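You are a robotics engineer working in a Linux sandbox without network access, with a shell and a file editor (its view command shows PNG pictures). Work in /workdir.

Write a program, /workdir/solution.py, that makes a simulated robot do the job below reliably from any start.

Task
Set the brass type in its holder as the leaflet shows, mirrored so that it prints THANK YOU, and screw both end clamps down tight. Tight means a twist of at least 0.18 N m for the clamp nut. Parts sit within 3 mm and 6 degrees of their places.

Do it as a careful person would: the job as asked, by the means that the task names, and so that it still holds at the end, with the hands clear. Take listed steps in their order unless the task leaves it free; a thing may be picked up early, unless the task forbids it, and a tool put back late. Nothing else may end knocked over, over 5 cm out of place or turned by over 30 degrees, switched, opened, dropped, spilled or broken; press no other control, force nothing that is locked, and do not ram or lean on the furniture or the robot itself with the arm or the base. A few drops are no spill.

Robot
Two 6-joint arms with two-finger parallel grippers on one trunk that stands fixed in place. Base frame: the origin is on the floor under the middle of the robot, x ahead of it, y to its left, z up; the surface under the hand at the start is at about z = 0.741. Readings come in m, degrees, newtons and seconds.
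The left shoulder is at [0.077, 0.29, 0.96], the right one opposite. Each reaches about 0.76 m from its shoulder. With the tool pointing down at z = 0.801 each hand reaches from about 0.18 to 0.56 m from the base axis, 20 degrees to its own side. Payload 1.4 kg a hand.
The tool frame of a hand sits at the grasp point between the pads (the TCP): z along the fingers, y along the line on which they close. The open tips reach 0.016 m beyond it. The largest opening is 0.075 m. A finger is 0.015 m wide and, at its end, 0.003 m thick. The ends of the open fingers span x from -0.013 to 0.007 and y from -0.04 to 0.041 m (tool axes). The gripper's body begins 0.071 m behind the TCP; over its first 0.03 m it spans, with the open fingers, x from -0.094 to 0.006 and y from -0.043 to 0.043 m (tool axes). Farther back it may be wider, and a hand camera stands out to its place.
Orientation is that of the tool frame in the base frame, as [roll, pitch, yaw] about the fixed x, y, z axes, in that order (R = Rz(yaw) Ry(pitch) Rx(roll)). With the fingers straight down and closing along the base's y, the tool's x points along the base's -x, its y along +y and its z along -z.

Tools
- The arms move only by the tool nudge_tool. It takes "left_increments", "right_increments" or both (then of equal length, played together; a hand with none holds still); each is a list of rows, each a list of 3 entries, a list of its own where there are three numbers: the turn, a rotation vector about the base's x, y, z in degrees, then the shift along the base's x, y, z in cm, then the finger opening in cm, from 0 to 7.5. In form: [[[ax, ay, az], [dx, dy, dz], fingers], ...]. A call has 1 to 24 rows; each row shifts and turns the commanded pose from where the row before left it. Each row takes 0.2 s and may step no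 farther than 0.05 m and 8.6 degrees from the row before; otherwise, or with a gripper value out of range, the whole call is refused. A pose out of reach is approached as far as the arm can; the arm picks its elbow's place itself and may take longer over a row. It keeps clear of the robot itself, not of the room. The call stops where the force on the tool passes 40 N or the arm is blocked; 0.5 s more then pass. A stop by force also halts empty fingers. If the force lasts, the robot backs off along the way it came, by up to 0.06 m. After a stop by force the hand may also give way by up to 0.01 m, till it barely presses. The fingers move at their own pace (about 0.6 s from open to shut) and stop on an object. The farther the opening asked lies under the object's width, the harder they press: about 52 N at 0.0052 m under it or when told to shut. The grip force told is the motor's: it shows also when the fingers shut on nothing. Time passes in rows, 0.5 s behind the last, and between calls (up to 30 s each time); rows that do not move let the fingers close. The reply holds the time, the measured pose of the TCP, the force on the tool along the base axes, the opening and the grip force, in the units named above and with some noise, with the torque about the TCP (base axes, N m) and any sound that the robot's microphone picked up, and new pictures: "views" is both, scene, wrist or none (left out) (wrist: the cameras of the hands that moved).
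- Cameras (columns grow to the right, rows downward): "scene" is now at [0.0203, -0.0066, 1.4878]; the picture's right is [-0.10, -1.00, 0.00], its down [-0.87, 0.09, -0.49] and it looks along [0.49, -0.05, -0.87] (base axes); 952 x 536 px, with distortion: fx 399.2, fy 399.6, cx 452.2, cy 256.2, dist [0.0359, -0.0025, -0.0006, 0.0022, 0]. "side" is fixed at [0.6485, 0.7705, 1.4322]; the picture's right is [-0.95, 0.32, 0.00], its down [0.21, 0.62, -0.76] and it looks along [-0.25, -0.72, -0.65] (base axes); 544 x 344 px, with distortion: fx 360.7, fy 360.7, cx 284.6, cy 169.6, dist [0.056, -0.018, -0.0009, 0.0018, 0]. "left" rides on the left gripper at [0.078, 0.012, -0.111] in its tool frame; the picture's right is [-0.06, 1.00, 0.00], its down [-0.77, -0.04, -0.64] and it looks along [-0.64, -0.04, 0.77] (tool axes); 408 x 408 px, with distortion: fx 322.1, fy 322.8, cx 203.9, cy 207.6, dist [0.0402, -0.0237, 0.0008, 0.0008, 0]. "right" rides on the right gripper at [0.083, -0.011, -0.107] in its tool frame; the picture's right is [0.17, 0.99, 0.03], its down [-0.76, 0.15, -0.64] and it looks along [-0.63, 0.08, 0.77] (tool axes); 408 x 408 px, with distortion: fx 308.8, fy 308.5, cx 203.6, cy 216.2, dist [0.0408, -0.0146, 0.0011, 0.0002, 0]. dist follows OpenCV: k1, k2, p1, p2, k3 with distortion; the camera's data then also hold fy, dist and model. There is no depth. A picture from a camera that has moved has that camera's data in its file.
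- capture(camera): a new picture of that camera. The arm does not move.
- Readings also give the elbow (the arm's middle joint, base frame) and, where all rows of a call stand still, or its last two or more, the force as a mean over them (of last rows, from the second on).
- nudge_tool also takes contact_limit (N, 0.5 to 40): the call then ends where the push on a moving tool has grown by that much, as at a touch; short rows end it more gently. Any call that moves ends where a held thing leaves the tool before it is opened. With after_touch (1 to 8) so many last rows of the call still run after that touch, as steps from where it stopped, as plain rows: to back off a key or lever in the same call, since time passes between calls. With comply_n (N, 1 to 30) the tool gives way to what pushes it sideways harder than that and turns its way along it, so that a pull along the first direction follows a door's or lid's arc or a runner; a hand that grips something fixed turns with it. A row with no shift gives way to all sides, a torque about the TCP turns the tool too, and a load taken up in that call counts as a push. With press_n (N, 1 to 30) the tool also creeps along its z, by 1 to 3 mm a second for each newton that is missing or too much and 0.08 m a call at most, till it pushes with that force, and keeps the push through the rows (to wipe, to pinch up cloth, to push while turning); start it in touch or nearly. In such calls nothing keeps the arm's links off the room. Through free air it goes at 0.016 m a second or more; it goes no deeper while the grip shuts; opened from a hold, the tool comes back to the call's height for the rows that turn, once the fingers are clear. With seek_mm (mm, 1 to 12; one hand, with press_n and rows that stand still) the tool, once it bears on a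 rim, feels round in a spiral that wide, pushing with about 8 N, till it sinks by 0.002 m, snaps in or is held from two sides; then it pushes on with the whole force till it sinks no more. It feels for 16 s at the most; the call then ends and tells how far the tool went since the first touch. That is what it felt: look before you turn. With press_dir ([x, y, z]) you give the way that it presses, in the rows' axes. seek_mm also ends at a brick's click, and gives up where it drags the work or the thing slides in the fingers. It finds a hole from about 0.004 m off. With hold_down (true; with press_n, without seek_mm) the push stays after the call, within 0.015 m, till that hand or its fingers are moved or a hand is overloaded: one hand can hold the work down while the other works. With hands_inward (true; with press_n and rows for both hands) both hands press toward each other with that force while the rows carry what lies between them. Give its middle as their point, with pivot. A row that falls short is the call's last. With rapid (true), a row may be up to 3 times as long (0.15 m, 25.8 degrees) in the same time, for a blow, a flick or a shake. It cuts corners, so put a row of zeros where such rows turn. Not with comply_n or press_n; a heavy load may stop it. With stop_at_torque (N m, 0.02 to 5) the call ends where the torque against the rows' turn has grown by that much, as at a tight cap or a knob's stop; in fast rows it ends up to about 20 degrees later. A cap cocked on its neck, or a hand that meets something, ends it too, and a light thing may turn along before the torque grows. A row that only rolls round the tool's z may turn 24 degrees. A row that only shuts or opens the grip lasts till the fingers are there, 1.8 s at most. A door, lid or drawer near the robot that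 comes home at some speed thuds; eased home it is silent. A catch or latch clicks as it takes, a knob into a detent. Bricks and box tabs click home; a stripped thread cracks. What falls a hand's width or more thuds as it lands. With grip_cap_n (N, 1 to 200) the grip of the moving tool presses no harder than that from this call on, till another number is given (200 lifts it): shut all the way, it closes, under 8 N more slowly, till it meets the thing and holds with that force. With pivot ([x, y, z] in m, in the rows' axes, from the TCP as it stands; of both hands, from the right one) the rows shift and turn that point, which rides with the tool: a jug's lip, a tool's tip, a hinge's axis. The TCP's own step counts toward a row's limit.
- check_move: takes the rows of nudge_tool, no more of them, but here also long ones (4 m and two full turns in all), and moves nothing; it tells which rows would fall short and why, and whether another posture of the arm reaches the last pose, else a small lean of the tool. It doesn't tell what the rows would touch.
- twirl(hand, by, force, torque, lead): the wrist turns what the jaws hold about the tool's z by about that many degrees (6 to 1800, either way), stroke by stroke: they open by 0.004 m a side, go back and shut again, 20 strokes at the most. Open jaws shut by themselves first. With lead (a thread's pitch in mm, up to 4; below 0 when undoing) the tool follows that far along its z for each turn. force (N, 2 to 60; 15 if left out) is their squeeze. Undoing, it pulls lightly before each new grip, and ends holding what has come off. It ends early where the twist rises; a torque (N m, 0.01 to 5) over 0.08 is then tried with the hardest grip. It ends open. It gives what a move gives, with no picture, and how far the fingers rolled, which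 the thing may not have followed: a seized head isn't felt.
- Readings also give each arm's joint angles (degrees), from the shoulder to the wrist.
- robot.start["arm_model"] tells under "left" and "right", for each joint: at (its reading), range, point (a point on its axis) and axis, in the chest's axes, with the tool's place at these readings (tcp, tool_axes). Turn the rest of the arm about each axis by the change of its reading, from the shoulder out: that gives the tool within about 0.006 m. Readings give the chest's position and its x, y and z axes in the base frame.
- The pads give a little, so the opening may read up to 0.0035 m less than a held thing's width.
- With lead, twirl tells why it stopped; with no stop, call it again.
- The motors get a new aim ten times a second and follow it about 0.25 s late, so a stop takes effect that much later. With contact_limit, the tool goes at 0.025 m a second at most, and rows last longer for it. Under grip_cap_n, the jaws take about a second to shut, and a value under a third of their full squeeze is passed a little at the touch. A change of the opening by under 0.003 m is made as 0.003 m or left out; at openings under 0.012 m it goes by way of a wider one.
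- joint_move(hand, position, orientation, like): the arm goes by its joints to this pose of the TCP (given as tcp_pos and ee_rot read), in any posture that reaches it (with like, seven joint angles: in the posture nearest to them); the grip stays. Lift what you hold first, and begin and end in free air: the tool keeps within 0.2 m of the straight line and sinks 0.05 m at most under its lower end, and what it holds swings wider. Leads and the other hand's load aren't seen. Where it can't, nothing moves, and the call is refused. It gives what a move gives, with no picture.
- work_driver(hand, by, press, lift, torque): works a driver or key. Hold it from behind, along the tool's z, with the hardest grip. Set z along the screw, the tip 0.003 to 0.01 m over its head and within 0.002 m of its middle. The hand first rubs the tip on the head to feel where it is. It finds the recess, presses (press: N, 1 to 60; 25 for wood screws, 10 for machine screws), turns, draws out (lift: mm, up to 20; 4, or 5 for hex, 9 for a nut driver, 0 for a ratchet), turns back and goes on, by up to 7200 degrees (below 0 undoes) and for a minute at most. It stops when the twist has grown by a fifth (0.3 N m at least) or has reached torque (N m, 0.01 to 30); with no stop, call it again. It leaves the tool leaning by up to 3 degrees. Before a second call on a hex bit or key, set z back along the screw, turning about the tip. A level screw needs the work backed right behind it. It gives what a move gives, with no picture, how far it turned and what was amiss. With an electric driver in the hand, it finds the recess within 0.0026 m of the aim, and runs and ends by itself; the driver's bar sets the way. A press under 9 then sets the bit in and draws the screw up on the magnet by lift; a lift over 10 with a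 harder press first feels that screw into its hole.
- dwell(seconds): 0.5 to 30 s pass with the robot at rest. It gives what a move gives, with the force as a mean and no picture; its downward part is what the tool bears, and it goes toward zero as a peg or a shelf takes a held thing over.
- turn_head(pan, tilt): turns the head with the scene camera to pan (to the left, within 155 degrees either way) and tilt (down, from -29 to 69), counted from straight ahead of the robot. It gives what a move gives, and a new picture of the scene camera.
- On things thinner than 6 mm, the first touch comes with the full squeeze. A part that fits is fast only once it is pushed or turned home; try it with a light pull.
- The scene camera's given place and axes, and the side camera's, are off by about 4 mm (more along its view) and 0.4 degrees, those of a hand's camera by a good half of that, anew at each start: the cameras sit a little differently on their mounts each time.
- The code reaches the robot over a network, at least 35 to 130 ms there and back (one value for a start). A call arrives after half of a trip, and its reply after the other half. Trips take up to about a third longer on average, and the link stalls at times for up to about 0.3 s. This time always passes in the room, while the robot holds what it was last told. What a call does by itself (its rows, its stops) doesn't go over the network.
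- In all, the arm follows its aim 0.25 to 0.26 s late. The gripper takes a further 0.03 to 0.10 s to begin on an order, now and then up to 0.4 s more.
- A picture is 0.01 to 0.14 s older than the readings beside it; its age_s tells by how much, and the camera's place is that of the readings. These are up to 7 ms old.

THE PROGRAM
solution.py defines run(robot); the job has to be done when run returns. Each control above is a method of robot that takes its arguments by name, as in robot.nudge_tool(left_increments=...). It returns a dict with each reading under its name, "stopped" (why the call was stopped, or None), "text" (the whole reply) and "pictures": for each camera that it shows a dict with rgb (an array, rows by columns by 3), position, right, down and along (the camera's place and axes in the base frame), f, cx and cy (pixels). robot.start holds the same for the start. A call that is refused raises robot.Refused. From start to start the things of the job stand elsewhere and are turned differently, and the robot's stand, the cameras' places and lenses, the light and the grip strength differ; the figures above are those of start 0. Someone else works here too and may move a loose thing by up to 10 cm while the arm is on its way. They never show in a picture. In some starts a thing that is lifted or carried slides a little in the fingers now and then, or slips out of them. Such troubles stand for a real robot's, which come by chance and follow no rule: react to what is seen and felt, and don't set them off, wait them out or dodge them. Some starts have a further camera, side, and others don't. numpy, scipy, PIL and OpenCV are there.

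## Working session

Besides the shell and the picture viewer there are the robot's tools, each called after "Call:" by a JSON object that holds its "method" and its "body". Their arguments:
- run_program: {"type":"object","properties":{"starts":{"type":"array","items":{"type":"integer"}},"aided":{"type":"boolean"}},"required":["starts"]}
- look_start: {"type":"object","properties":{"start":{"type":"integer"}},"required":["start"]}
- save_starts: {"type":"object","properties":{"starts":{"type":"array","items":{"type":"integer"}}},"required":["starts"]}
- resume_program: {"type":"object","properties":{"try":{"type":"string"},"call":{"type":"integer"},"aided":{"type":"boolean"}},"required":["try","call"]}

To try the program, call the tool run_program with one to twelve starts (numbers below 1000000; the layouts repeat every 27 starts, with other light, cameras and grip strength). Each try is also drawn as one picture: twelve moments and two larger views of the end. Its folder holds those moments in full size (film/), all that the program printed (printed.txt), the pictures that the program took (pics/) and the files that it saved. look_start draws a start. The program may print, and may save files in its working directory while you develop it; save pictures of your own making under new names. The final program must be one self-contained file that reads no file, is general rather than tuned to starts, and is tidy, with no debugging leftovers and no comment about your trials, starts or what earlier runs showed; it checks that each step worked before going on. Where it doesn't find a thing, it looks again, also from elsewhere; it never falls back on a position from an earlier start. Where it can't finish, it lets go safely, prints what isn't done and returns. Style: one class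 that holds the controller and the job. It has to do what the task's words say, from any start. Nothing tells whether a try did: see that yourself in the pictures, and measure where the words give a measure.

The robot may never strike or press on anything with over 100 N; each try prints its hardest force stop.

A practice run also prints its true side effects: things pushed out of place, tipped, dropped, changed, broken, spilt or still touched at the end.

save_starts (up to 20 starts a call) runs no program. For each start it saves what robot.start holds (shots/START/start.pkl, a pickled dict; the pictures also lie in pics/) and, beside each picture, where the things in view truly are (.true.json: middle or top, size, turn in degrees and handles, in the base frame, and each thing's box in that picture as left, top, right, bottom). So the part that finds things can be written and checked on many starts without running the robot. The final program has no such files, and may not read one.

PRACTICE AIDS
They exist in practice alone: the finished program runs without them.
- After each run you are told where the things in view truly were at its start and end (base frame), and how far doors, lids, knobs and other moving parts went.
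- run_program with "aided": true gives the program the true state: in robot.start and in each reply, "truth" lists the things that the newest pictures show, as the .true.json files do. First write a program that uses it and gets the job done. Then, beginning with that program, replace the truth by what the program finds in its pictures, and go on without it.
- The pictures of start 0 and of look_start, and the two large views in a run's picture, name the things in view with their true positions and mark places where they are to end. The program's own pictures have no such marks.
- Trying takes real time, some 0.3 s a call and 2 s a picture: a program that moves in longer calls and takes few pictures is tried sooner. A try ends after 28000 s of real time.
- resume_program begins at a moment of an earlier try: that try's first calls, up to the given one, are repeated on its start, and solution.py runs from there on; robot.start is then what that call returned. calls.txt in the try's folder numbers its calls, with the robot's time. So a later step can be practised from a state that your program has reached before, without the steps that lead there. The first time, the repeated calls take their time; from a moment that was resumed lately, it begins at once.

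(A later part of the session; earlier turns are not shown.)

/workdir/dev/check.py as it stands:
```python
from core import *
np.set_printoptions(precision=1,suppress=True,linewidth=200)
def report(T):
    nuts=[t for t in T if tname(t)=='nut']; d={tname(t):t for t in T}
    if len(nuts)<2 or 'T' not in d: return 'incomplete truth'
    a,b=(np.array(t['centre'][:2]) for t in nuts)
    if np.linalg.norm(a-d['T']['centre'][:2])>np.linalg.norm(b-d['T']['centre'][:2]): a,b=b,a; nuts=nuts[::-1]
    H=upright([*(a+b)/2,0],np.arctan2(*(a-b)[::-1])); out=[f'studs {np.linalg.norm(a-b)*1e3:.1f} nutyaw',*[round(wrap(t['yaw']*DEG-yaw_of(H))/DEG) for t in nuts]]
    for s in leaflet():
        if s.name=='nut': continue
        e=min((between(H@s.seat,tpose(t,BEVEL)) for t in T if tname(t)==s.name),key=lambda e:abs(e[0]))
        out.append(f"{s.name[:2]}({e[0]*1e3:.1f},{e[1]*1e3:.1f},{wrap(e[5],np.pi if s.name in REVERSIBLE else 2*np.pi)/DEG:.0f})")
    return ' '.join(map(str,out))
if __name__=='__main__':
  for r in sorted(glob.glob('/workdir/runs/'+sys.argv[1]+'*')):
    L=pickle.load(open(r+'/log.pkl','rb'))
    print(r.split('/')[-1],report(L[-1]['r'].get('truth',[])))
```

Call:
{"method": "run_program", "body": {"starts": [47,55,39,56,54,58,68,61,63,70,78,89], "aided": true}}

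```text
start 47: the program ran to its end; ended at 1714 s after 1155 calls; force stops 0; side effects: none; picture: runs/042_start47/film.png
truly, at the start (base frame, m): letter t type middle [0.453, -0.308, 0.742], turned -101.0 degrees; letter h type middle [0.446, 0.489, 0.742], turned 116.0 degrees; letter a type middle [0.442, -0.098, 0.742], turned -42.0 degrees; letter n type middle [0.334, -0.048, 0.742], turned 179.0 degrees; letter k type middle [0.448, 0.268, 0.742], turned -8.0 degrees; heart type middle [0.492, 0.226, 0.742], turned 162.0 degrees; letter y type middle [0.522, 0.32, 0.742], turned 108.0 degrees; letter o type middle [0.236, 0.11, 0.742], turned -54.0 degrees; letter u type middle [0.346, -0.203, 0.742], turned -39.0 degrees; end clamp middle [0.357, 0.148, 0.736], turned -138.0 degrees; end clamp middle [0.547, 0.098, 0.736], turned -117.0 degrees; clamp nut middle [0.494, -0.18, 0.737], turned -166.0 degrees; clamp nut middle [0.558, 0.002, 0.737], turned 138.0 degrees; leaflet middle [0.664, 0.36, 0.863], turned -84.0 degrees
truly, at the end (base frame, m): letter t type middle [0.462, 0.008, 0.754], turned -85.0 degrees; letter h type middle [0.461, 0.024, 0.754], turned 95.0 degrees; letter a type middle [0.459, 0.042, 0.754], turned -85.0 degrees; letter n type middle [0.457, 0.06, 0.754], turned -84.0 degrees; letter k type middle [0.456, 0.079, 0.754], turned -85.0 degrees; heart type middle [0.454, 0.098, 0.754], turned -84.0 degrees; letter y type middle [0.452, 0.117, 0.754], turned -84.0 degrees; letter o type middle [0.45, 0.135, 0.754], turned -84.0 degrees; letter u type middle [0.449, 0.155, 0.754], turned -85.0 degrees; end clamp middle [0.465, -0.026, 0.748], turned -85.0 degrees; end clamp middle [0.445, 0.189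, 0.748], turned 95.0 degrees; clamp nut middle [0.467, -0.037, 0.76], turned 18.0 degrees; clamp nut middle [0.444, 0.201, 0.76], turned 69.0 degrees; leaflet middle [0.664, 0.36, 0.863], turned -84.0 degrees
Setback: the H is not where it was
The type is set and both clamps are tight.
calls 1155 pics 164 t 1714 real 1737 cpu 52

start 55: the program ran to its end; ended at 2201 s after 1487 calls; force stops 0; side effects: none; picture: runs/042_start55/film.png
truly, at the start (base frame, m): letter t type middle [0.521, -0.174, 0.75], turned -25.0 degrees; letter h type middle [0.403, -0.1, 0.75], turned 166.0 degrees; letter a type middle [0.511, 0.405, 0.75], turned -177.0 degrees; letter n type middle [0.54, 0.335, 0.75], turned -124.0 degrees; letter k type middle [0.386, 0.085, 0.75], turned 124.0 degrees; heart type middle [0.581, -0.155, 0.75], turned -24.0 degrees; letter y type middle [0.585, 0.132, 0.75], turned 126.0 degrees; letter o type middle [0.654, 0.224, 0.75], turned -45.0 degrees; letter u type middle [0.568, 0.171, 0.75], turned -171.0 degrees; end clamp middle [0.429, 0.037, 0.744], turned -71.0 degrees; end clamp middle [0.573, 0.469, 0.744], turned 119.0 degrees; clamp nut middle [0.441, -0.132, 0.745], turned -153.0 degrees; clamp nut middle [0.54, -0.254, 0.745], turned 118.0 degrees
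truly, at the end (base frame, m): letter t type middle [0.484, 0.01, 0.762], turned -96.0 degrees; letter h type middle [0.486, 0.027, 0.762], turned -96.0 degrees; letter a type middle [0.488, 0.044, 0.762], turned -96.0 degrees; letter n type middle [0.49, 0.063, 0.762], turned 84.0 degrees; letter k type middle [0.492, 0.08, 0.762], turned -96.0 degrees; heart type middle [0.494, 0.098, 0.762], turned -96.0 degrees; letter y type middle [0.497, 0.119, 0.762], turned -96.0 degrees; letter o type middle [0.499, 0.139, 0.762], turned -96.0 degrees; letter u type middle [0.501, 0.157, 0.762], turned -96.0 degrees; end clamp middle [0.48, -0.023, 0.756], turned -96.0 degrees; end clamp middle [0.505, 0.191, 0.756], turned 84.0 degrees; clamp nut middle [0.479, -0.034, 0.768], turned 22.0 degrees; clamp nut middle [0.506, 0.203, 0.768], turned 22.0 degrees; glitter jar middle [0.657, -0.541, 0.767], turned -122.0 degrees
Setback: stopped in row 6 (left hand): the held thing left the tool; the commanded pose is now the measured one
Setback: stopped in row 8 (left hand): the held thing left the tool; the commanded pose is now the measured one
The type is set and both clamps are tight.
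calls 1487 pics 242 t 2201 real 2072 cpu 74

start 39: the program ran to its end; ended at 1915 s after 1318 calls; force stops 1, the hardest at 40 N; side effects: none; picture: runs/042_start39/film.png
truly, at the start (base frame, m): letter t type middle [0.465, -0.002, 0.749], turned 127.0 degrees; letter h type middle [0.706, 0.021, 0.749], turned 133.0 degrees; letter a type middle [0.384, -0.001, 0.749], turned -121.0 degrees; letter n type middle [0.651, 0.283, 0.749], turned -75.0 degrees; letter k type middle [0.555, -0.167, 0.749], turned -80.0 degrees; heart type middle [0.645, 0.146, 0.749], turned -129.0 degrees; letter y type middle [0.418, 0.298, 0.749], turned 111.0 degrees; letter o type middle [0.513, -0.305, 0.749], turned 126.0 degrees; letter u type middle [0.6, 0.299, 0.749], turned -168.0 degrees; end clamp middle [0.505, -0.398, 0.742], turned 85.0 degrees; end clamp middle [0.453, 0.083, 0.742], turned -151.0 degrees; clamp nut middle [0.486, 0.373, 0.743], turned 103.0 degrees; clamp nut middle [0.394, -0.21, 0.743], turned 157.0 degrees
truly, at the end (base frame, m): letter t type middle [0.539, -0.058, 0.761], turned -95.0 degrees; letter h type middle [0.54, -0.042, 0.761], turned 85.0 degrees; letter a type middle [0.542, -0.024, 0.761], turned -95.0 degrees; letter n type middle [0.544, -0.005, 0.761], turned -96.0 degrees; letter k type middle [0.545, 0.012, 0.761], turned -95.0 degrees; heart type middle [0.547, 0.031, 0.761], turned -95.0 degrees; letter y type middle [0.549, 0.051, 0.761], turned -95.0 degrees; letter o type middle [0.551, 0.069, 0.761], turned 85.0 degrees; letter u type middle [0.552, 0.087, 0.761], turned -95.0 degrees; end clamp middle [0.535, -0.091, 0.754], turned -95.0 degrees; end clamp middle [0.556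, 0.123, 0.754], turned 85.0 degrees; clamp nut middle [0.556, 0.134, 0.766], turned -2.0 degrees; clamp nut middle [0.534, -0.104, 0.766], turned -57.0 degrees
Setback: row 1 steps farther than a row can; nothing moved
Setback: row 1 steps farther than a row can; nothing moved
Setback: row 1 steps farther than a row can; nothing moved
Setback: stopped in row 3 (left hand): the force on the tool passed its limit at 40 N (the readings are from after the stop); the commanded pose is now the measured one
Setback: stopped in row 6 (left hand): the held thing left the tool; the commanded pose is now the measured one
The type is set and both clamps are tight.
calls 1318 pics 186 t 1915 real 1881 cpu 61

start 56: the program ran to its end; ended at 1697 s after 1116 calls; force stops 0; side effects: none; picture: runs/042_start56/film.png
truly, at the start (base frame, m): letter t type middle [0.328, -0.044, 0.753], turned 154.0 degrees; letter h type middle [0.581, 0.067, 0.753], turned 82.0 degrees; letter a type middle [0.425, -0.025, 0.753], turned -116.0 degrees; letter n type middle [0.61, -0.333, 0.753], turned -32.0 degrees; letter k type middle [0.437, -0.252, 0.753], turned -79.0 degrees; heart type middle [0.556, -0.146, 0.753], turned 53.0 degrees; letter y type middle [0.403, 0.05, 0.753], turned -108.0 degrees; letter o type middle [0.335, 0.004, 0.753], turned 135.0 degrees; letter u type middle [0.625, -0.171, 0.753], turned 36.0 degrees; end clamp middle [0.348, -0.296, 0.747], turned 103.0 degrees; end clamp middle [0.505, 0.29, 0.747], turned 108.0 degrees; clamp nut middle [0.607, -0.396, 0.747], turned 67.0 degrees; clamp nut middle [0.529, -0.283, 0.747], turned -168.0 degrees
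truly, at the end (base frame, m): letter t type middle [0.482, -0.114, 0.765], turned -91.0 degrees; letter h type middle [0.482, -0.098, 0.765], turned 89.0 degrees; letter a type middle [0.482, -0.08, 0.765], turned -91.0 degrees; letter n type middle [0.483, -0.062, 0.765], turned 90.0 degrees; letter k type middle [0.483, -0.044, 0.765], turned -91.0 degrees; heart type middle [0.482, -0.025, 0.765], turned -91.0 degrees; letter y type middle [0.483, -0.005, 0.765], turned -91.0 degrees; letter o type middle [0.483, 0.013, 0.765], turned -91.0 degrees; letter u type middle [0.483, 0.033, 0.765], turned -91.0 degrees; end clamp middle [0.481, -0.148, 0.759], turned -91.0 degrees; end clamp middle [0.484, 0.068, 0.759], turned 90.0 degrees; clamp nut middle [0.483, 0.08, 0.77], turned -23.0 degrees; clamp nut middle [0.482, -0.16, 0.77], turned 13.0 degrees
The type is set and both clamps are tight.
calls 1116 pics 159 t 1697 real 1641 cpu 47

start 54: the program ran to its end; ended at 1587 s after 1041 calls; force stops 0; side effects: none; picture: runs/042_start54/film.png
truly, at the start (base frame, m): letter t type middle [0.441, 0.245, 0.752], turned -104.0 degrees; letter h type middle [0.341, -0.052, 0.752], turned 72.0 degrees; letter a type middle [0.357, 0.162, 0.752], turned 87.0 degrees; letter n type middle [0.454, -0.304, 0.752], turned 43.0 degrees; letter k type middle [0.259, -0.16, 0.752], turned 57.0 degrees; heart type middle [0.606, 0.135, 0.752], turned -130.0 degrees; letter y type middle [0.614, -0.141, 0.752], turned -157.0 degrees; letter o type middle [0.536, -0.016, 0.752], turned -7.0 degrees; letter u type middle [0.465, 0.355, 0.752], turned -119.0 degrees; end clamp middle [0.339, -0.099, 0.746], turned -20.0 degrees; end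 clamp middle [0.309, 0.184, 0.746], turned -151.0 degrees; clamp nut middle [0.578, -0.199, 0.747], turned 157.0 degrees; clamp nut middle [0.337, 0.075, 0.747], turned -122.0 degrees; proof card middle [0.741, -0.192, 0.847], turned -85.0 degrees
truly, at the end (base frame, m): letter t type middle [0.442, -0.059, 0.764], turned -91.0 degrees; letter h type middle [0.442, -0.043, 0.764], turned 89.0 degrees; letter a type middle [0.442, -0.025, 0.764], turned -91.0 degrees; letter n type middle [0.442, -0.007, 0.764], turned 89.0 degrees; letter k type middle [0.443, 0.01, 0.764], turned -91.0 degrees; heart type middle [0.443, 0.03, 0.764], turned -91.0 degrees; letter y type middle [0.443, 0.049, 0.764], turned -91.0 degrees; letter o type middle [0.444, 0.068, 0.764], turned 89.0 degrees; letter u type middle [0.444, 0.087, 0.764], turned -90.0 degrees; end clamp middle [0.444, 0.122, 0.758], turned 89.0 degrees; end clamp middle [0.441, -0.092, 0.758], turned -91.0 degrees; clamp nut middle [0.444, 0.134, 0.77], turned 79.0 degrees; clamp nut middle [0.442, -0.105, 0.77], turned 28.0 degrees; glitter jar middle [0.651, -0.606, 0.769], turned -133.0 degrees
The type is set and both clamps are tight.
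calls 1041 pics 152 t 1587 real 1584 cpu 47

start 58: the program ran to its end; ended at 1787 s after 1166 calls; force stops 0; side effects: none; picture: runs/042_start58/film.png
truly, at the start (base frame, m): letter t type middle [0.573, -0.262, 0.743], turned 55.0 degrees; letter h type middle [0.533, 0.041, 0.743], turned -97.0 degrees; letter a type middle [0.358, 0.126, 0.743], turned 51.0 degrees; letter n type middle [0.544, -0.02, 0.743], turned -127.0 degrees; letter k type middle [0.519, 0.24, 0.743], turned 109.0 degrees; heart type middle [0.642, -0.007, 0.743], turned 74.0 degrees; letter y type middle [0.57, 0.208, 0.743], turned 79.0 degrees; letter o type middle [0.35, -0.167, 0.743], turned -3.0 degrees; letter u type middle [0.582, -0.187, 0.743], turned -108.0 degrees; end clamp middle [0.439, -0.182, 0.737], turned -122.0 degrees; end clamp middle [0.581, 0.098, 0.737], turned 165.0 degrees; clamp nut middle [0.622, -0.135, 0.737], turned -177.0 degrees; clamp nut middle [0.538, -0.162, 0.737], turned -79.0 degrees
truly, at the end (base frame, m): letter t type middle [0.49, -0.016, 0.755], turned -87.0 degrees; letter h type middle [0.489, 0.0, 0.755], turned -87.0 degrees; letter a type middle [0.488, 0.018, 0.755], turned -87.0 degrees; letter n type middle [0.487, 0.036, 0.755], turned -87.0 degrees; letter k type middle [0.486, 0.054, 0.755], turned -86.0 degrees; heart type middle [0.485, 0.074, 0.755], turned -87.0 degrees; letter y type middle [0.485, 0.093, 0.755], turned -87.0 degrees; letter o type middle [0.483, 0.112, 0.755], turned -88.0 degrees; letter u type middle [0.482, 0.13, 0.755], turned -88.0 degrees; end clamp middle [0.492, -0.049, 0.749], turned -87.0 degrees; end clamp middle [0.481, 0.164, 0.749], turned 92.0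 degrees; clamp nut middle [0.48, 0.177, 0.76], turned 94.0 degrees; clamp nut middle [0.492, -0.062, 0.76], turned 150.0 degrees
The type is set and both clamps are tight.
calls 1166 pics 168 t 1787 real 1759 cpu 52

start 68: the program ran to its end; ended at 1692 s after 1111 calls; force stops 0; side effects: none; picture: runs/042_start68/film.png
truly, at the start (base frame, m): letter t type middle [0.638, 0.343, 0.755], turned 99.0 degrees; letter h type middle [0.327, -0.001, 0.755], turned -42.0 degrees; letter a type middle [0.539, -0.058, 0.755], turned 46.0 degrees; letter n type middle [0.604, 0.104, 0.755], turned -154.0 degrees; letter k type middle [0.548, 0.059, 0.755], turned 167.0 degrees; heart type middle [0.389, 0.027, 0.755], turned 174.0 degrees; letter y type middle [0.593, -0.346, 0.755], turned 155.0 degrees; letter o type middle [0.456, 0.367, 0.755], turned -98.0 degrees; letter u type middle [0.315, -0.068, 0.755], turned -1.0 degrees; end clamp middle [0.431, -0.236, 0.749], turned 74.0 degrees; end clamp middle [0.523, 0.17, 0.749], turned -61.0 degrees; clamp nut middle [0.316, 0.14, 0.75], turned 100.0 degrees; clamp nut middle [0.417, -0.303, 0.75], turned 4.0 degrees; proof card middle [0.728, -0.236, 0.85], turned -93.0 degrees
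truly, at the end (base frame, m): letter t type middle [0.451, -0.01, 0.767], turned -92.0 degrees; letter h type middle [0.452, 0.007, 0.767], turned 88.0 degrees; letter a type middle [0.453, 0.024, 0.767], turned -92.0 degrees; letter n type middle [0.453, 0.043, 0.767], turned 88.0 degrees; letter k type middle [0.454, 0.06, 0.767], turned -92.0 degrees; heart type middle [0.455, 0.079, 0.767], turned -92.0 degrees; letter y type middle [0.456, 0.099, 0.767], turned -92.0 degrees; letter o type middle [0.457, 0.118, 0.767], turned 88.0 degrees; letter u type middle [0.458, 0.138, 0.767], turned -93.0 degrees; end clamp middle [0.459, 0.172, 0.761], turned 87.0 degrees; end clamp middle [0.45, -0.043, 0.761], turned -92.0 degrees; clamp nut middle [0.459, 0.184, 0.773], turned 10.0 degrees; clamp nut middle [0.449, -0.055, 0.773], turned -154.0 degrees
Setback: the H is not where it was
The type is set and both clamps are tight.
calls 1111 pics 162 t 1692 real 1688 cpu 52

start 61: the program ran to its end; ended at 2035 s after 1415 calls; force stops 0; side effects: none; picture: runs/042_start61/film.png
truly, at the start (base frame, m): letter t type middle [0.604, 0.181, 0.747], turned -2.0 degrees; letter h type middle [0.483, 0.161, 0.747], turned 134.0 degrees; letter a type middle [0.406, -0.01, 0.747], turned -74.0 degrees; letter n type middle [0.699, -0.086, 0.747], turned -98.0 degrees; letter k type middle [0.572, 0.247, 0.747], turned 173.0 degrees; heart type middle [0.384, 0.271, 0.747], turned 106.0 degrees; letter y type middle [0.449, 0.097, 0.747], turned -43.0 degrees; letter o type middle [0.456, -0.032, 0.747], turned -147.0 degrees; letter u type middle [0.53, 0.33, 0.747], turned -145.0 degrees; end clamp middle [0.488, 0.046, 0.74],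 turned -43.0 degrees; end clamp middle [0.68, 0.005, 0.74], turned 58.0 degrees; clamp nut middle [0.518, -0.294, 0.741], turned -87.0 degrees; clamp nut middle [0.411, 0.38, 0.741], turned 12.0 degrees
truly, at the end (base frame, m): letter t type middle [0.56, 0.001, 0.759], turned -86.0 degrees; letter h type middle [0.56, 0.017, 0.759], turned 94.0 degrees; letter a type middle [0.558, 0.035, 0.759], turned -86.0 degrees; letter n type middle [0.557, 0.055, 0.759], turned 94.0 degrees; letter k type middle [0.556, 0.072, 0.759], turned -86.0 degrees; heart type middle [0.554, 0.091, 0.759], turned -86.0 degrees; letter y type middle [0.553, 0.111, 0.759], turned -86.0 degrees; letter o type middle [0.552, 0.13, 0.759], turned 94.0 degrees; letter u type middle [0.551, 0.148, 0.759], turned -86.0 degrees; end clamp middle [0.548, 0.182, 0.752], turned 94.0 degrees; end clamp middle [0.562, -0.032, 0.752], turned -86.0 degrees; clamp nut middle [0.563, -0.044, 0.764], turned 62.0 degrees; clamp nut middle [0.547, 0.194, 0.764], turned -79.0 degrees
Setback: the clamp did not go on to its stud
Setback: the Y is not where it was
The type is set and both clamps are tight.
calls 1415 pics 197 t 2035 real 2000 cpu 59

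start 63: the program ran to its end; ended at 2063 s after 1370 calls; force stops 0; side effects: none; picture: runs/042_start63/film.png
truly, at the start (base frame, m): letter t type middle [0.628, 0.183, 0.743], turned 36.0 degrees; letter h type middle [0.448, 0.338, 0.743], turned 159.0 degrees; letter a type middle [0.267, -0.108, 0.743], turned -46.0 degrees; letter n type middle [0.429, 0.129, 0.743], turned -136.0 degrees; letter k type middle [0.473, 0.49, 0.743], turned 160.0 degrees; heart type middle [0.646, 0.294, 0.743], turned 134.0 degrees; letter y type middle [0.616, 0.104, 0.743], turned 140.0 degrees; letter o type middle [0.548, 0.412, 0.743], turned 37.0 degrees; letter u type middle [0.565, -0.098, 0.743], turned -11.0 degrees; end clamp middle [0.552, -0.227, 0.736], turned -10.0 degrees; end clamp middle [0.562, 0.289, 0.736], turned 105.0 degrees; clamp nut middle [0.615, 0.033, 0.737], turned 51.0 degrees; clamp nut middle [0.374, 0.087, 0.737], turned 29.0 degrees
truly, at the end (base frame, m): letter t type middle [0.499, -0.001, 0.755], turned -96.0 degrees; letter h type middle [0.5, 0.016, 0.755], turned -96.0 degrees; letter a type middle [0.502, 0.033, 0.755], turned -96.0 degrees; letter n type middle [0.504, 0.051, 0.755], turned 84.0 degrees; letter k type middle [0.506, 0.068, 0.755], turned -96.0 degrees; heart type middle [0.508, 0.087, 0.755], turned -96.0 degrees; letter y type middle [0.51, 0.106, 0.755], turned -96.0 degrees; letter o type middle [0.512, 0.125, 0.755], turned 84.0 degrees; letter u type middle [0.514, 0.145, 0.755], turned -95.0 degrees; end clamp middle [0.518, 0.179, 0.748], turned 84.0 degrees; end clamp middle [0.495, -0.034, 0.748], turned -96.0 degrees; clamp nut middle [0.519, 0.192, 0.76],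 turned -30.0 degrees; clamp nut middle [0.494, -0.046, 0.76], turned -155.0 degrees; glitter jar middle [0.669, -0.531, 0.752], turned -74.0 degrees
Setback: stopped in row 9 (right hand): the held thing left the tool; the commanded pose is now the measured one
Setback: stopped in row 10 (right hand): the held thing left the tool; the commanded pose is now the measured one
Setback: stopped in row 6 (left hand): the held thing left the tool; the commanded pose is now the measured one
The type is set and both clamps are tight.
calls 1370 pics 214 t 2063 real 1984 cpu 75

start 70: the program ran to its end; ended at 1619 s after 1100 calls; force stops 0; side effects: none; picture: runs/042_start70/film.png
truly, at the start (base frame, m): letter t type middle [0.533, 0.342, 0.752], turned -50.0 degrees; letter h type middle [0.447, 0.2, 0.752], turned 169.0 degrees; letter a type middle [0.371, 0.108, 0.752], turned 94.0 degrees; letter n type middle [0.592, -0.194, 0.752], turned 162.0 degrees; letter k type middle [0.527, -0.057, 0.752], turned 24.0 degrees; heart type middle [0.321, -0.265, 0.752], turned 175.0 degrees; letter y type middle [0.538, 0.17, 0.752], turned -63.0 degrees; letter o type middle [0.352, -0.051, 0.752], turned -169.0 degrees; letter u type middle [0.372, 0.044, 0.752], turned -93.0 degrees; end clamp middle [0.509, -0.405, 0.745], turned 145.0 degrees; end clamp middle [0.299, 0.14, 0.745], turned 89.0 degrees; clamp nut middle [0.35, -0.091, 0.746], turned 53.0 degrees; clamp nut middle [0.461, -0.328, 0.746], turned 38.0 degrees; proof card middle [0.746, -0.237, 0.847], turned -94.0 degrees
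truly, at the end (base frame, m): letter t type middle [0.451, -0.091, 0.764], turned -92.0 degrees; letter h type middle [0.452, -0.075, 0.764], turned 88.0 degrees; letter a type middle [0.452, -0.057, 0.764], turned -92.0 degrees; letter n type middle [0.452, -0.039, 0.764], turned -92.0 degrees; letter k type middle [0.453, -0.022, 0.764], turned -92.0 degrees; heart type middle [0.454, -0.004, 0.764], turned -92.0 degrees; letter y type middle [0.454, 0.016, 0.764], turned -92.0 degrees; letter o type middle [0.455, 0.036, 0.764], turned -92.0 degrees; letter u type middle [0.455, 0.055, 0.764], turned -92.0 degrees; end clamp middle [0.45, -0.125, 0.757], turned -91.0 degrees; end clamp middle [0.457, 0.09, 0.757], turned 89.0 degrees; clamp nut middle [0.45, -0.137, 0.769], turned -107.0 degrees; clamp nut middle [0.457, 0.102, 0.769], turned -50.0 degrees; glitter jar middle [0.626, -0.604, 0.768], turned -88.0 degrees
The type is set and both clamps are tight.
calls 1100 pics 158 t 1619 real 1643 cpu 50

start 78: the program ran to its end; ended at 1622 s after 1059 calls; force stops 0; side effects: none; picture: runs/042_start78/film.png
truly, at the start (base frame, m): letter t type middle [0.311, -0.17, 0.752], turned 137.0 degrees; letter h type middle [0.378, 0.131, 0.752], turned 152.0 degrees; letter a type middle [0.577, -0.178, 0.752], turned 161.0 degrees; letter n type middle [0.549, -0.027, 0.752], turned 54.0 degrees; letter k type middle [0.396, -0.055, 0.752], turned -154.0 degrees; heart type middle [0.554, 0.115, 0.752], turned -172.0 degrees; letter y type middle [0.559, 0.188, 0.752], turned -57.0 degrees; letter o type middle [0.615, 0.069, 0.752], turned 130.0 degrees; letter u type middle [0.337, -0.018, 0.752], turned -1.0 degrees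; end clamp middle [0.435, -0.194, 0.745], turned 117.0 degrees; end clamp middle [0.501, -0.351, 0.745], turned 18.0 degrees; clamp nut middle [0.453, 0.27, 0.746], turned 10.0 degrees; clamp nut middle [0.539, 0.056, 0.746], turned 70.0 degrees
truly, at the end (base frame, m): letter t type middle [0.457, -0.012, 0.764], turned -96.0 degrees; letter h type middle [0.459, 0.004, 0.764], turned 84.0 degrees; letter a type middle [0.461, 0.022, 0.764], turned -96.0 degrees; letter n type middle [0.463, 0.04, 0.764], turned 84.0 degrees; letter k type middle [0.465, 0.057, 0.764], turned -98.0 degrees; heart type middle [0.467, 0.076, 0.764], turned -96.0 degrees; letter y type middle [0.47, 0.097, 0.764], turned -96.0 degrees; letter o type middle [0.472, 0.115, 0.764], turned 84.0 degrees; letter u type middle [0.474, 0.134, 0.764], turned -96.0 degrees; end clamp middle [0.454, -0.045, 0.757], turned -96.0 degrees; end clamp middle [0.478, 0.168, 0.757], turned 84.0 degrees; clamp nut middle [0.479, 0.18, 0.769], turned -87.0 degrees; clamp nut middle [0.452, -0.058, 0.769], turned -86.0 degrees; glitter jar middle [0.622, -0.556, 0.768], turned -119.0 degrees
Setback: stopped in row 6 (right hand): the held thing left the tool; the commanded pose is now the measured one
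Setback: the O stands a quarter turn from how it seemed
The type is set and both clamps are tight.
calls 1059 pics 156 t 1622 real 1623 cpu 46

start 89: the program ran to its end; ended at 1812 s after 1174 calls; force stops 0; side effects: none; picture: runs/042_start89/film.png
truly, at the start (base frame, m): letter t type middle [0.695, -0.02, 0.753], turned 56.0 degrees; letter h type middle [0.571, -0.057, 0.753], turned 4.0 degrees; letter a type middle [0.478, 0.292, 0.753], turned 24.0 degrees; letter n type middle [0.55, 0.035, 0.753], turned 6.0 degrees; letter k type middle [0.378, -0.095, 0.753], turned 120.0 degrees; heart type middle [0.571, -0.18, 0.753], turned 38.0 degrees; letter y type middle [0.366, 0.054, 0.753], turned 128.0 degrees; letter o type middle [0.516, 0.168, 0.753], turned -70.0 degrees; letter u type middle [0.394, 0.241, 0.753], turned 104.0 degrees; end clamp middle [0.569, -0.383, 0.746], turned 156.0 degrees; end clamp middle [0.539, 0.277, 0.746], turned -139.0 degrees; clamp nut middle [0.413, -0.211, 0.747], turned -16.0 degrees; clamp nut middle [0.503, -0.393, 0.747], turned 163.0 degrees; proof card middle [0.725, -0.271, 0.848], turned -93.0 degrees
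truly, at the end (base frame, m): letter t type middle [0.479, -0.075, 0.765], turned -91.0 degrees; letter h type middle [0.48, -0.059, 0.765], turned 89.0 degrees; letter a type middle [0.481, -0.041, 0.765], turned -92.0 degrees; letter n type middle [0.481, -0.023, 0.765], turned -92.0 degrees; letter k type middle [0.481, -0.006, 0.765], turned -92.0 degrees; heart type middle [0.482, 0.013, 0.765], turned -92.0 degrees; letter y type middle [0.482, 0.034, 0.765], turned -92.0 degrees; letter o type middle [0.483, 0.053, 0.765], turned -91.0 degrees; letter u type middle [0.483, 0.072, 0.765], turned -91.0 degrees; end clamp middle [0.479, -0.109, 0.758], turned -92.0 degrees; end clamp middle [0.484, 0.106, 0.758], turned 88.0 degrees; clamp nut middle [0.478, -0.121, 0.77], turned 158.0 degrees; clamp nut middle [0.484, 0.118, 0.77], turned 75.0 degrees
The type is set and both clamps are tight.
calls 1174 pics 159 t 1812 real 1781 cpu 46
```

```bash
cd /workdir; ls; ls src dev; wc -l src/*; cd dev; python3 check.py 042 2>&1 | tail -60
```

```text
dev
pics
runs
shots
solution.py
src
src_039
start0
dev:
build.py
check.py
core.py
cp.py
crop.py
drift.py
e1.py
e10.py
e11.py
e2.py
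e3.py
e4.py
e5.py
e6.py
e7.py
e8.py
e9.py
ed.py
exp_arm.py
exp_head.py
finger.pkl
fit_finger.py
fit_holder.py
ikfit.py
ikfit2.py
ikfit3.py
lib.py
logger.py
m2.py
m3.py
m4.py
m5.py
m6.py
m7.py
m_data.py
m_fit.py
mdata.pkl
meas.pkl
meas2.pkl
mk_o.py
mont.py
notes.py
o.pkl
o_r.pkl
plot.py
q.py
sag.pkl
show.py
sits.py
slips.py
t_armfit.py
t_armfit2.py
t_armfit3.py
t_dbg.py
t_dims.py
t_hand.py
t_hold.py
t_hold2.py
t_hold3.py
t_hold4.py
t_ik.py
t_lag.py
t_lag2.py
t_low.py
t_meas.py
t_nut.py
t_o.py
t_o2.py
t_parts.py
t_plan.py
t_play.py
t_plot.py
t_prof.py
t_rec.py
t_refit.py
t_replay.py
t_res.py
t_sag.py
t_scene.py
t_tmp.py
t_tmp2.py
t_tmp3.py
t_top.py
t_up.py
t_up2.py
t_var.py
x_flip.py
x_gather.py
x_roll.py

src:
10_geometry.py
20_shapes.py
25_grasp.py
30_vision.py
35_bench.py
40_arm.py
50_settings.py
60_control.py
62_move.py
64_look.py
66_plan.py
68_job.py
90_run.py
   122 src/10_geometry.py
   156 src/20_shapes.py
   110 src/25_grasp.py
   252 src/30_vision.py
    98 src/35_bench.py
   197 src/40_arm.py
    48 src/50_settings.py
   103 src/60_control.py
   145 src/62_move.py
   245 src/64_look.py
   115 src/66_plan.py
   454 src/68_job.py
     4 src/90_run.py
  2049 total
042_start39 studs 239.0 nutyaw 38 93 cl(-0.8,-0.1,0) T(-0.5,0.7,0) H(0.2,0.3,0) A(0.1,0.6,0) N(-0.6,0.8,-1) K(-0.2,0.3,0) he(-0.1,0.5,0) Y(-0.4,0.7,0) O(0.2,1.0,0) U(0.6,0.3,0) cl(1.3,-1.0,0)
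042_start47 studs 239.1 nutyaw 102 153 cl(1.2,-1.0,-1) T(0.5,-0.6,-1) H(1.2,-0.1,-1) A(1.2,-0.4,-1) N(1.4,-0.6,0) K(-0.1,0.2,-1) he(-0.0,0.0,0) Y(0.6,-0.1,0) O(1.2,-0.4,0) U(-0.3,0.6,-1) cl(0.3,0.0,-1)
042_start54 studs 239.0 nutyaw 118 169 cl(-0.7,-1.2,-1) T(-0.2,-0.4,-1) H(0.5,-0.5,-1) A(0.5,-0.7,-1) N(0.9,-0.8,-1) K(1.3,0.0,-1) he(0.6,-0.1,-1) Y(1.3,-0.3,-1) O(1.0,0.6,-1) U(0.4,0.4,0) cl(0.3,-0.2,-1)
042_start55 studs 238.5 nutyaw 118 118 cl(1.0,-0.1,0) T(1.2,-0.0,0) H(0.8,0.1,0) A(1.7,0.1,0) N(1.0,-0.1,0) K(1.4,0.0,0) he(2.5,-0.0,0) Y(1.0,0.6,0) O(-0.4,0.3,0) U(-0.0,0.2,0) cl(-0.0,-0.3,0)
042_start56 studs 240.0 nutyaw 103 67 cl(0.8,-1.2,-1) T(0.3,-0.2,-1) H(1.0,-0.3,-1) A(1.0,-0.3,-1) N(1.3,0.6,0) K(0.8,0.5,-1) he(1.1,-0.6,-1) Y(0.8,0.4,-1) O(1.5,0.3,-1) U(-0.1,0.2,-1) cl(0.8,-1.0,0)
042_start58 studs 239.3 nutyaw -123 -179 cl(-0.6,0.7,0) T(-0.1,0.3,0) H(0.5,0.1,0) A(0.6,0.0,0) N(0.9,-0.1,0) K(0.3,-0.2,1) he(-0.5,-0.2,0) Y(0.3,0.8,0) O(-0.1,-0.3,-1) U(0.3,-0.4,-1) cl(-0.6,-0.5,-1)
042_start61 studs 238.5 nutyaw 148 7 cl(-0.0,-0.2,0) T(0.4,0.0,0) H(1.2,1.1,0) A(1.1,0.3,0) N(-0.6,0.7,0) K(-0.1,0.8,0) he(0.0,0.1,0) Y(-0.3,0.4,0) O(-0.6,0.7,0) U(-0.2,0.9,0) cl(-0.0,-0.2,0)
042_start63 studs 239.3 nutyaw -59 66 cl(0.4,-0.3,-0) T(0.6,0.3,-0) H(0.3,-0.5,-0) A(1.3,-0.3,-0) N(1.5,-0.2,-0) K(1.9,0.0,-0) he(2.0,0.0,-0) Y(2.6,0.0,-0) O(2.2,0.0,-0) U(0.6,-0.1,1) cl(-0.6,-0.4,-0)
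042_start68 studs 239.2 nutyaw -62 102 cl(0.3,0.6,0) T(0.8,0.1,0) H(0.5,0.4,0) A(1.5,0.7,0) N(0.9,-0.1,0) K(1.3,0.2,0) he(1.5,0.4,0) Y(1.2,0.6,0) O(0.9,0.8,0) U(-0.7,0.9,-1) cl(0.4,-0.6,-1)
042_start70 studs 239.1 nutyaw -15 42 cl(0.3,-0.2,1) T(-0.2,-0.3,-0) H(0.5,0.2,-0) A(0.5,-0.3,-0) N(0.9,-0.9,-0) K(1.4,-0.4,-0) he(2.5,0.1,-0) Y(2.3,-0.5,-0) O(1.0,-0.1,-0) U(0.4,-0.6,-0) cl(0.3,-0.2,1)
042_start78 studs 239.5 nutyaw 10 9 cl(-0.6,0.6,0) T(-0.3,-0.2,0) H(0.3,-0.0,0) A(0.3,-0.1,0) N(0.5,-0.1,0) K(0.9,-0.0,-2) he(1.0,-0.2,0) Y(-0.5,0.4,0) O(0.1,0.4,0) U(-0.5,0.2,0) cl(0.5,-0.3,0)
042_start89 studs 239.1 nutyaw -111 166 cl(0.3,0.6,-1) T(-0.2,-0.2,0) H(0.5,0.4,0) A(0.5,1.0,-1) N(0.8,0.5,-1) K(1.3,0.1,-1) he(1.5,0.6,-1) Y(0.3,0.1,-1) O(-0.0,0.6,0) U(-0.6,0.2,0) cl(0.3,-0.4,-1)
```

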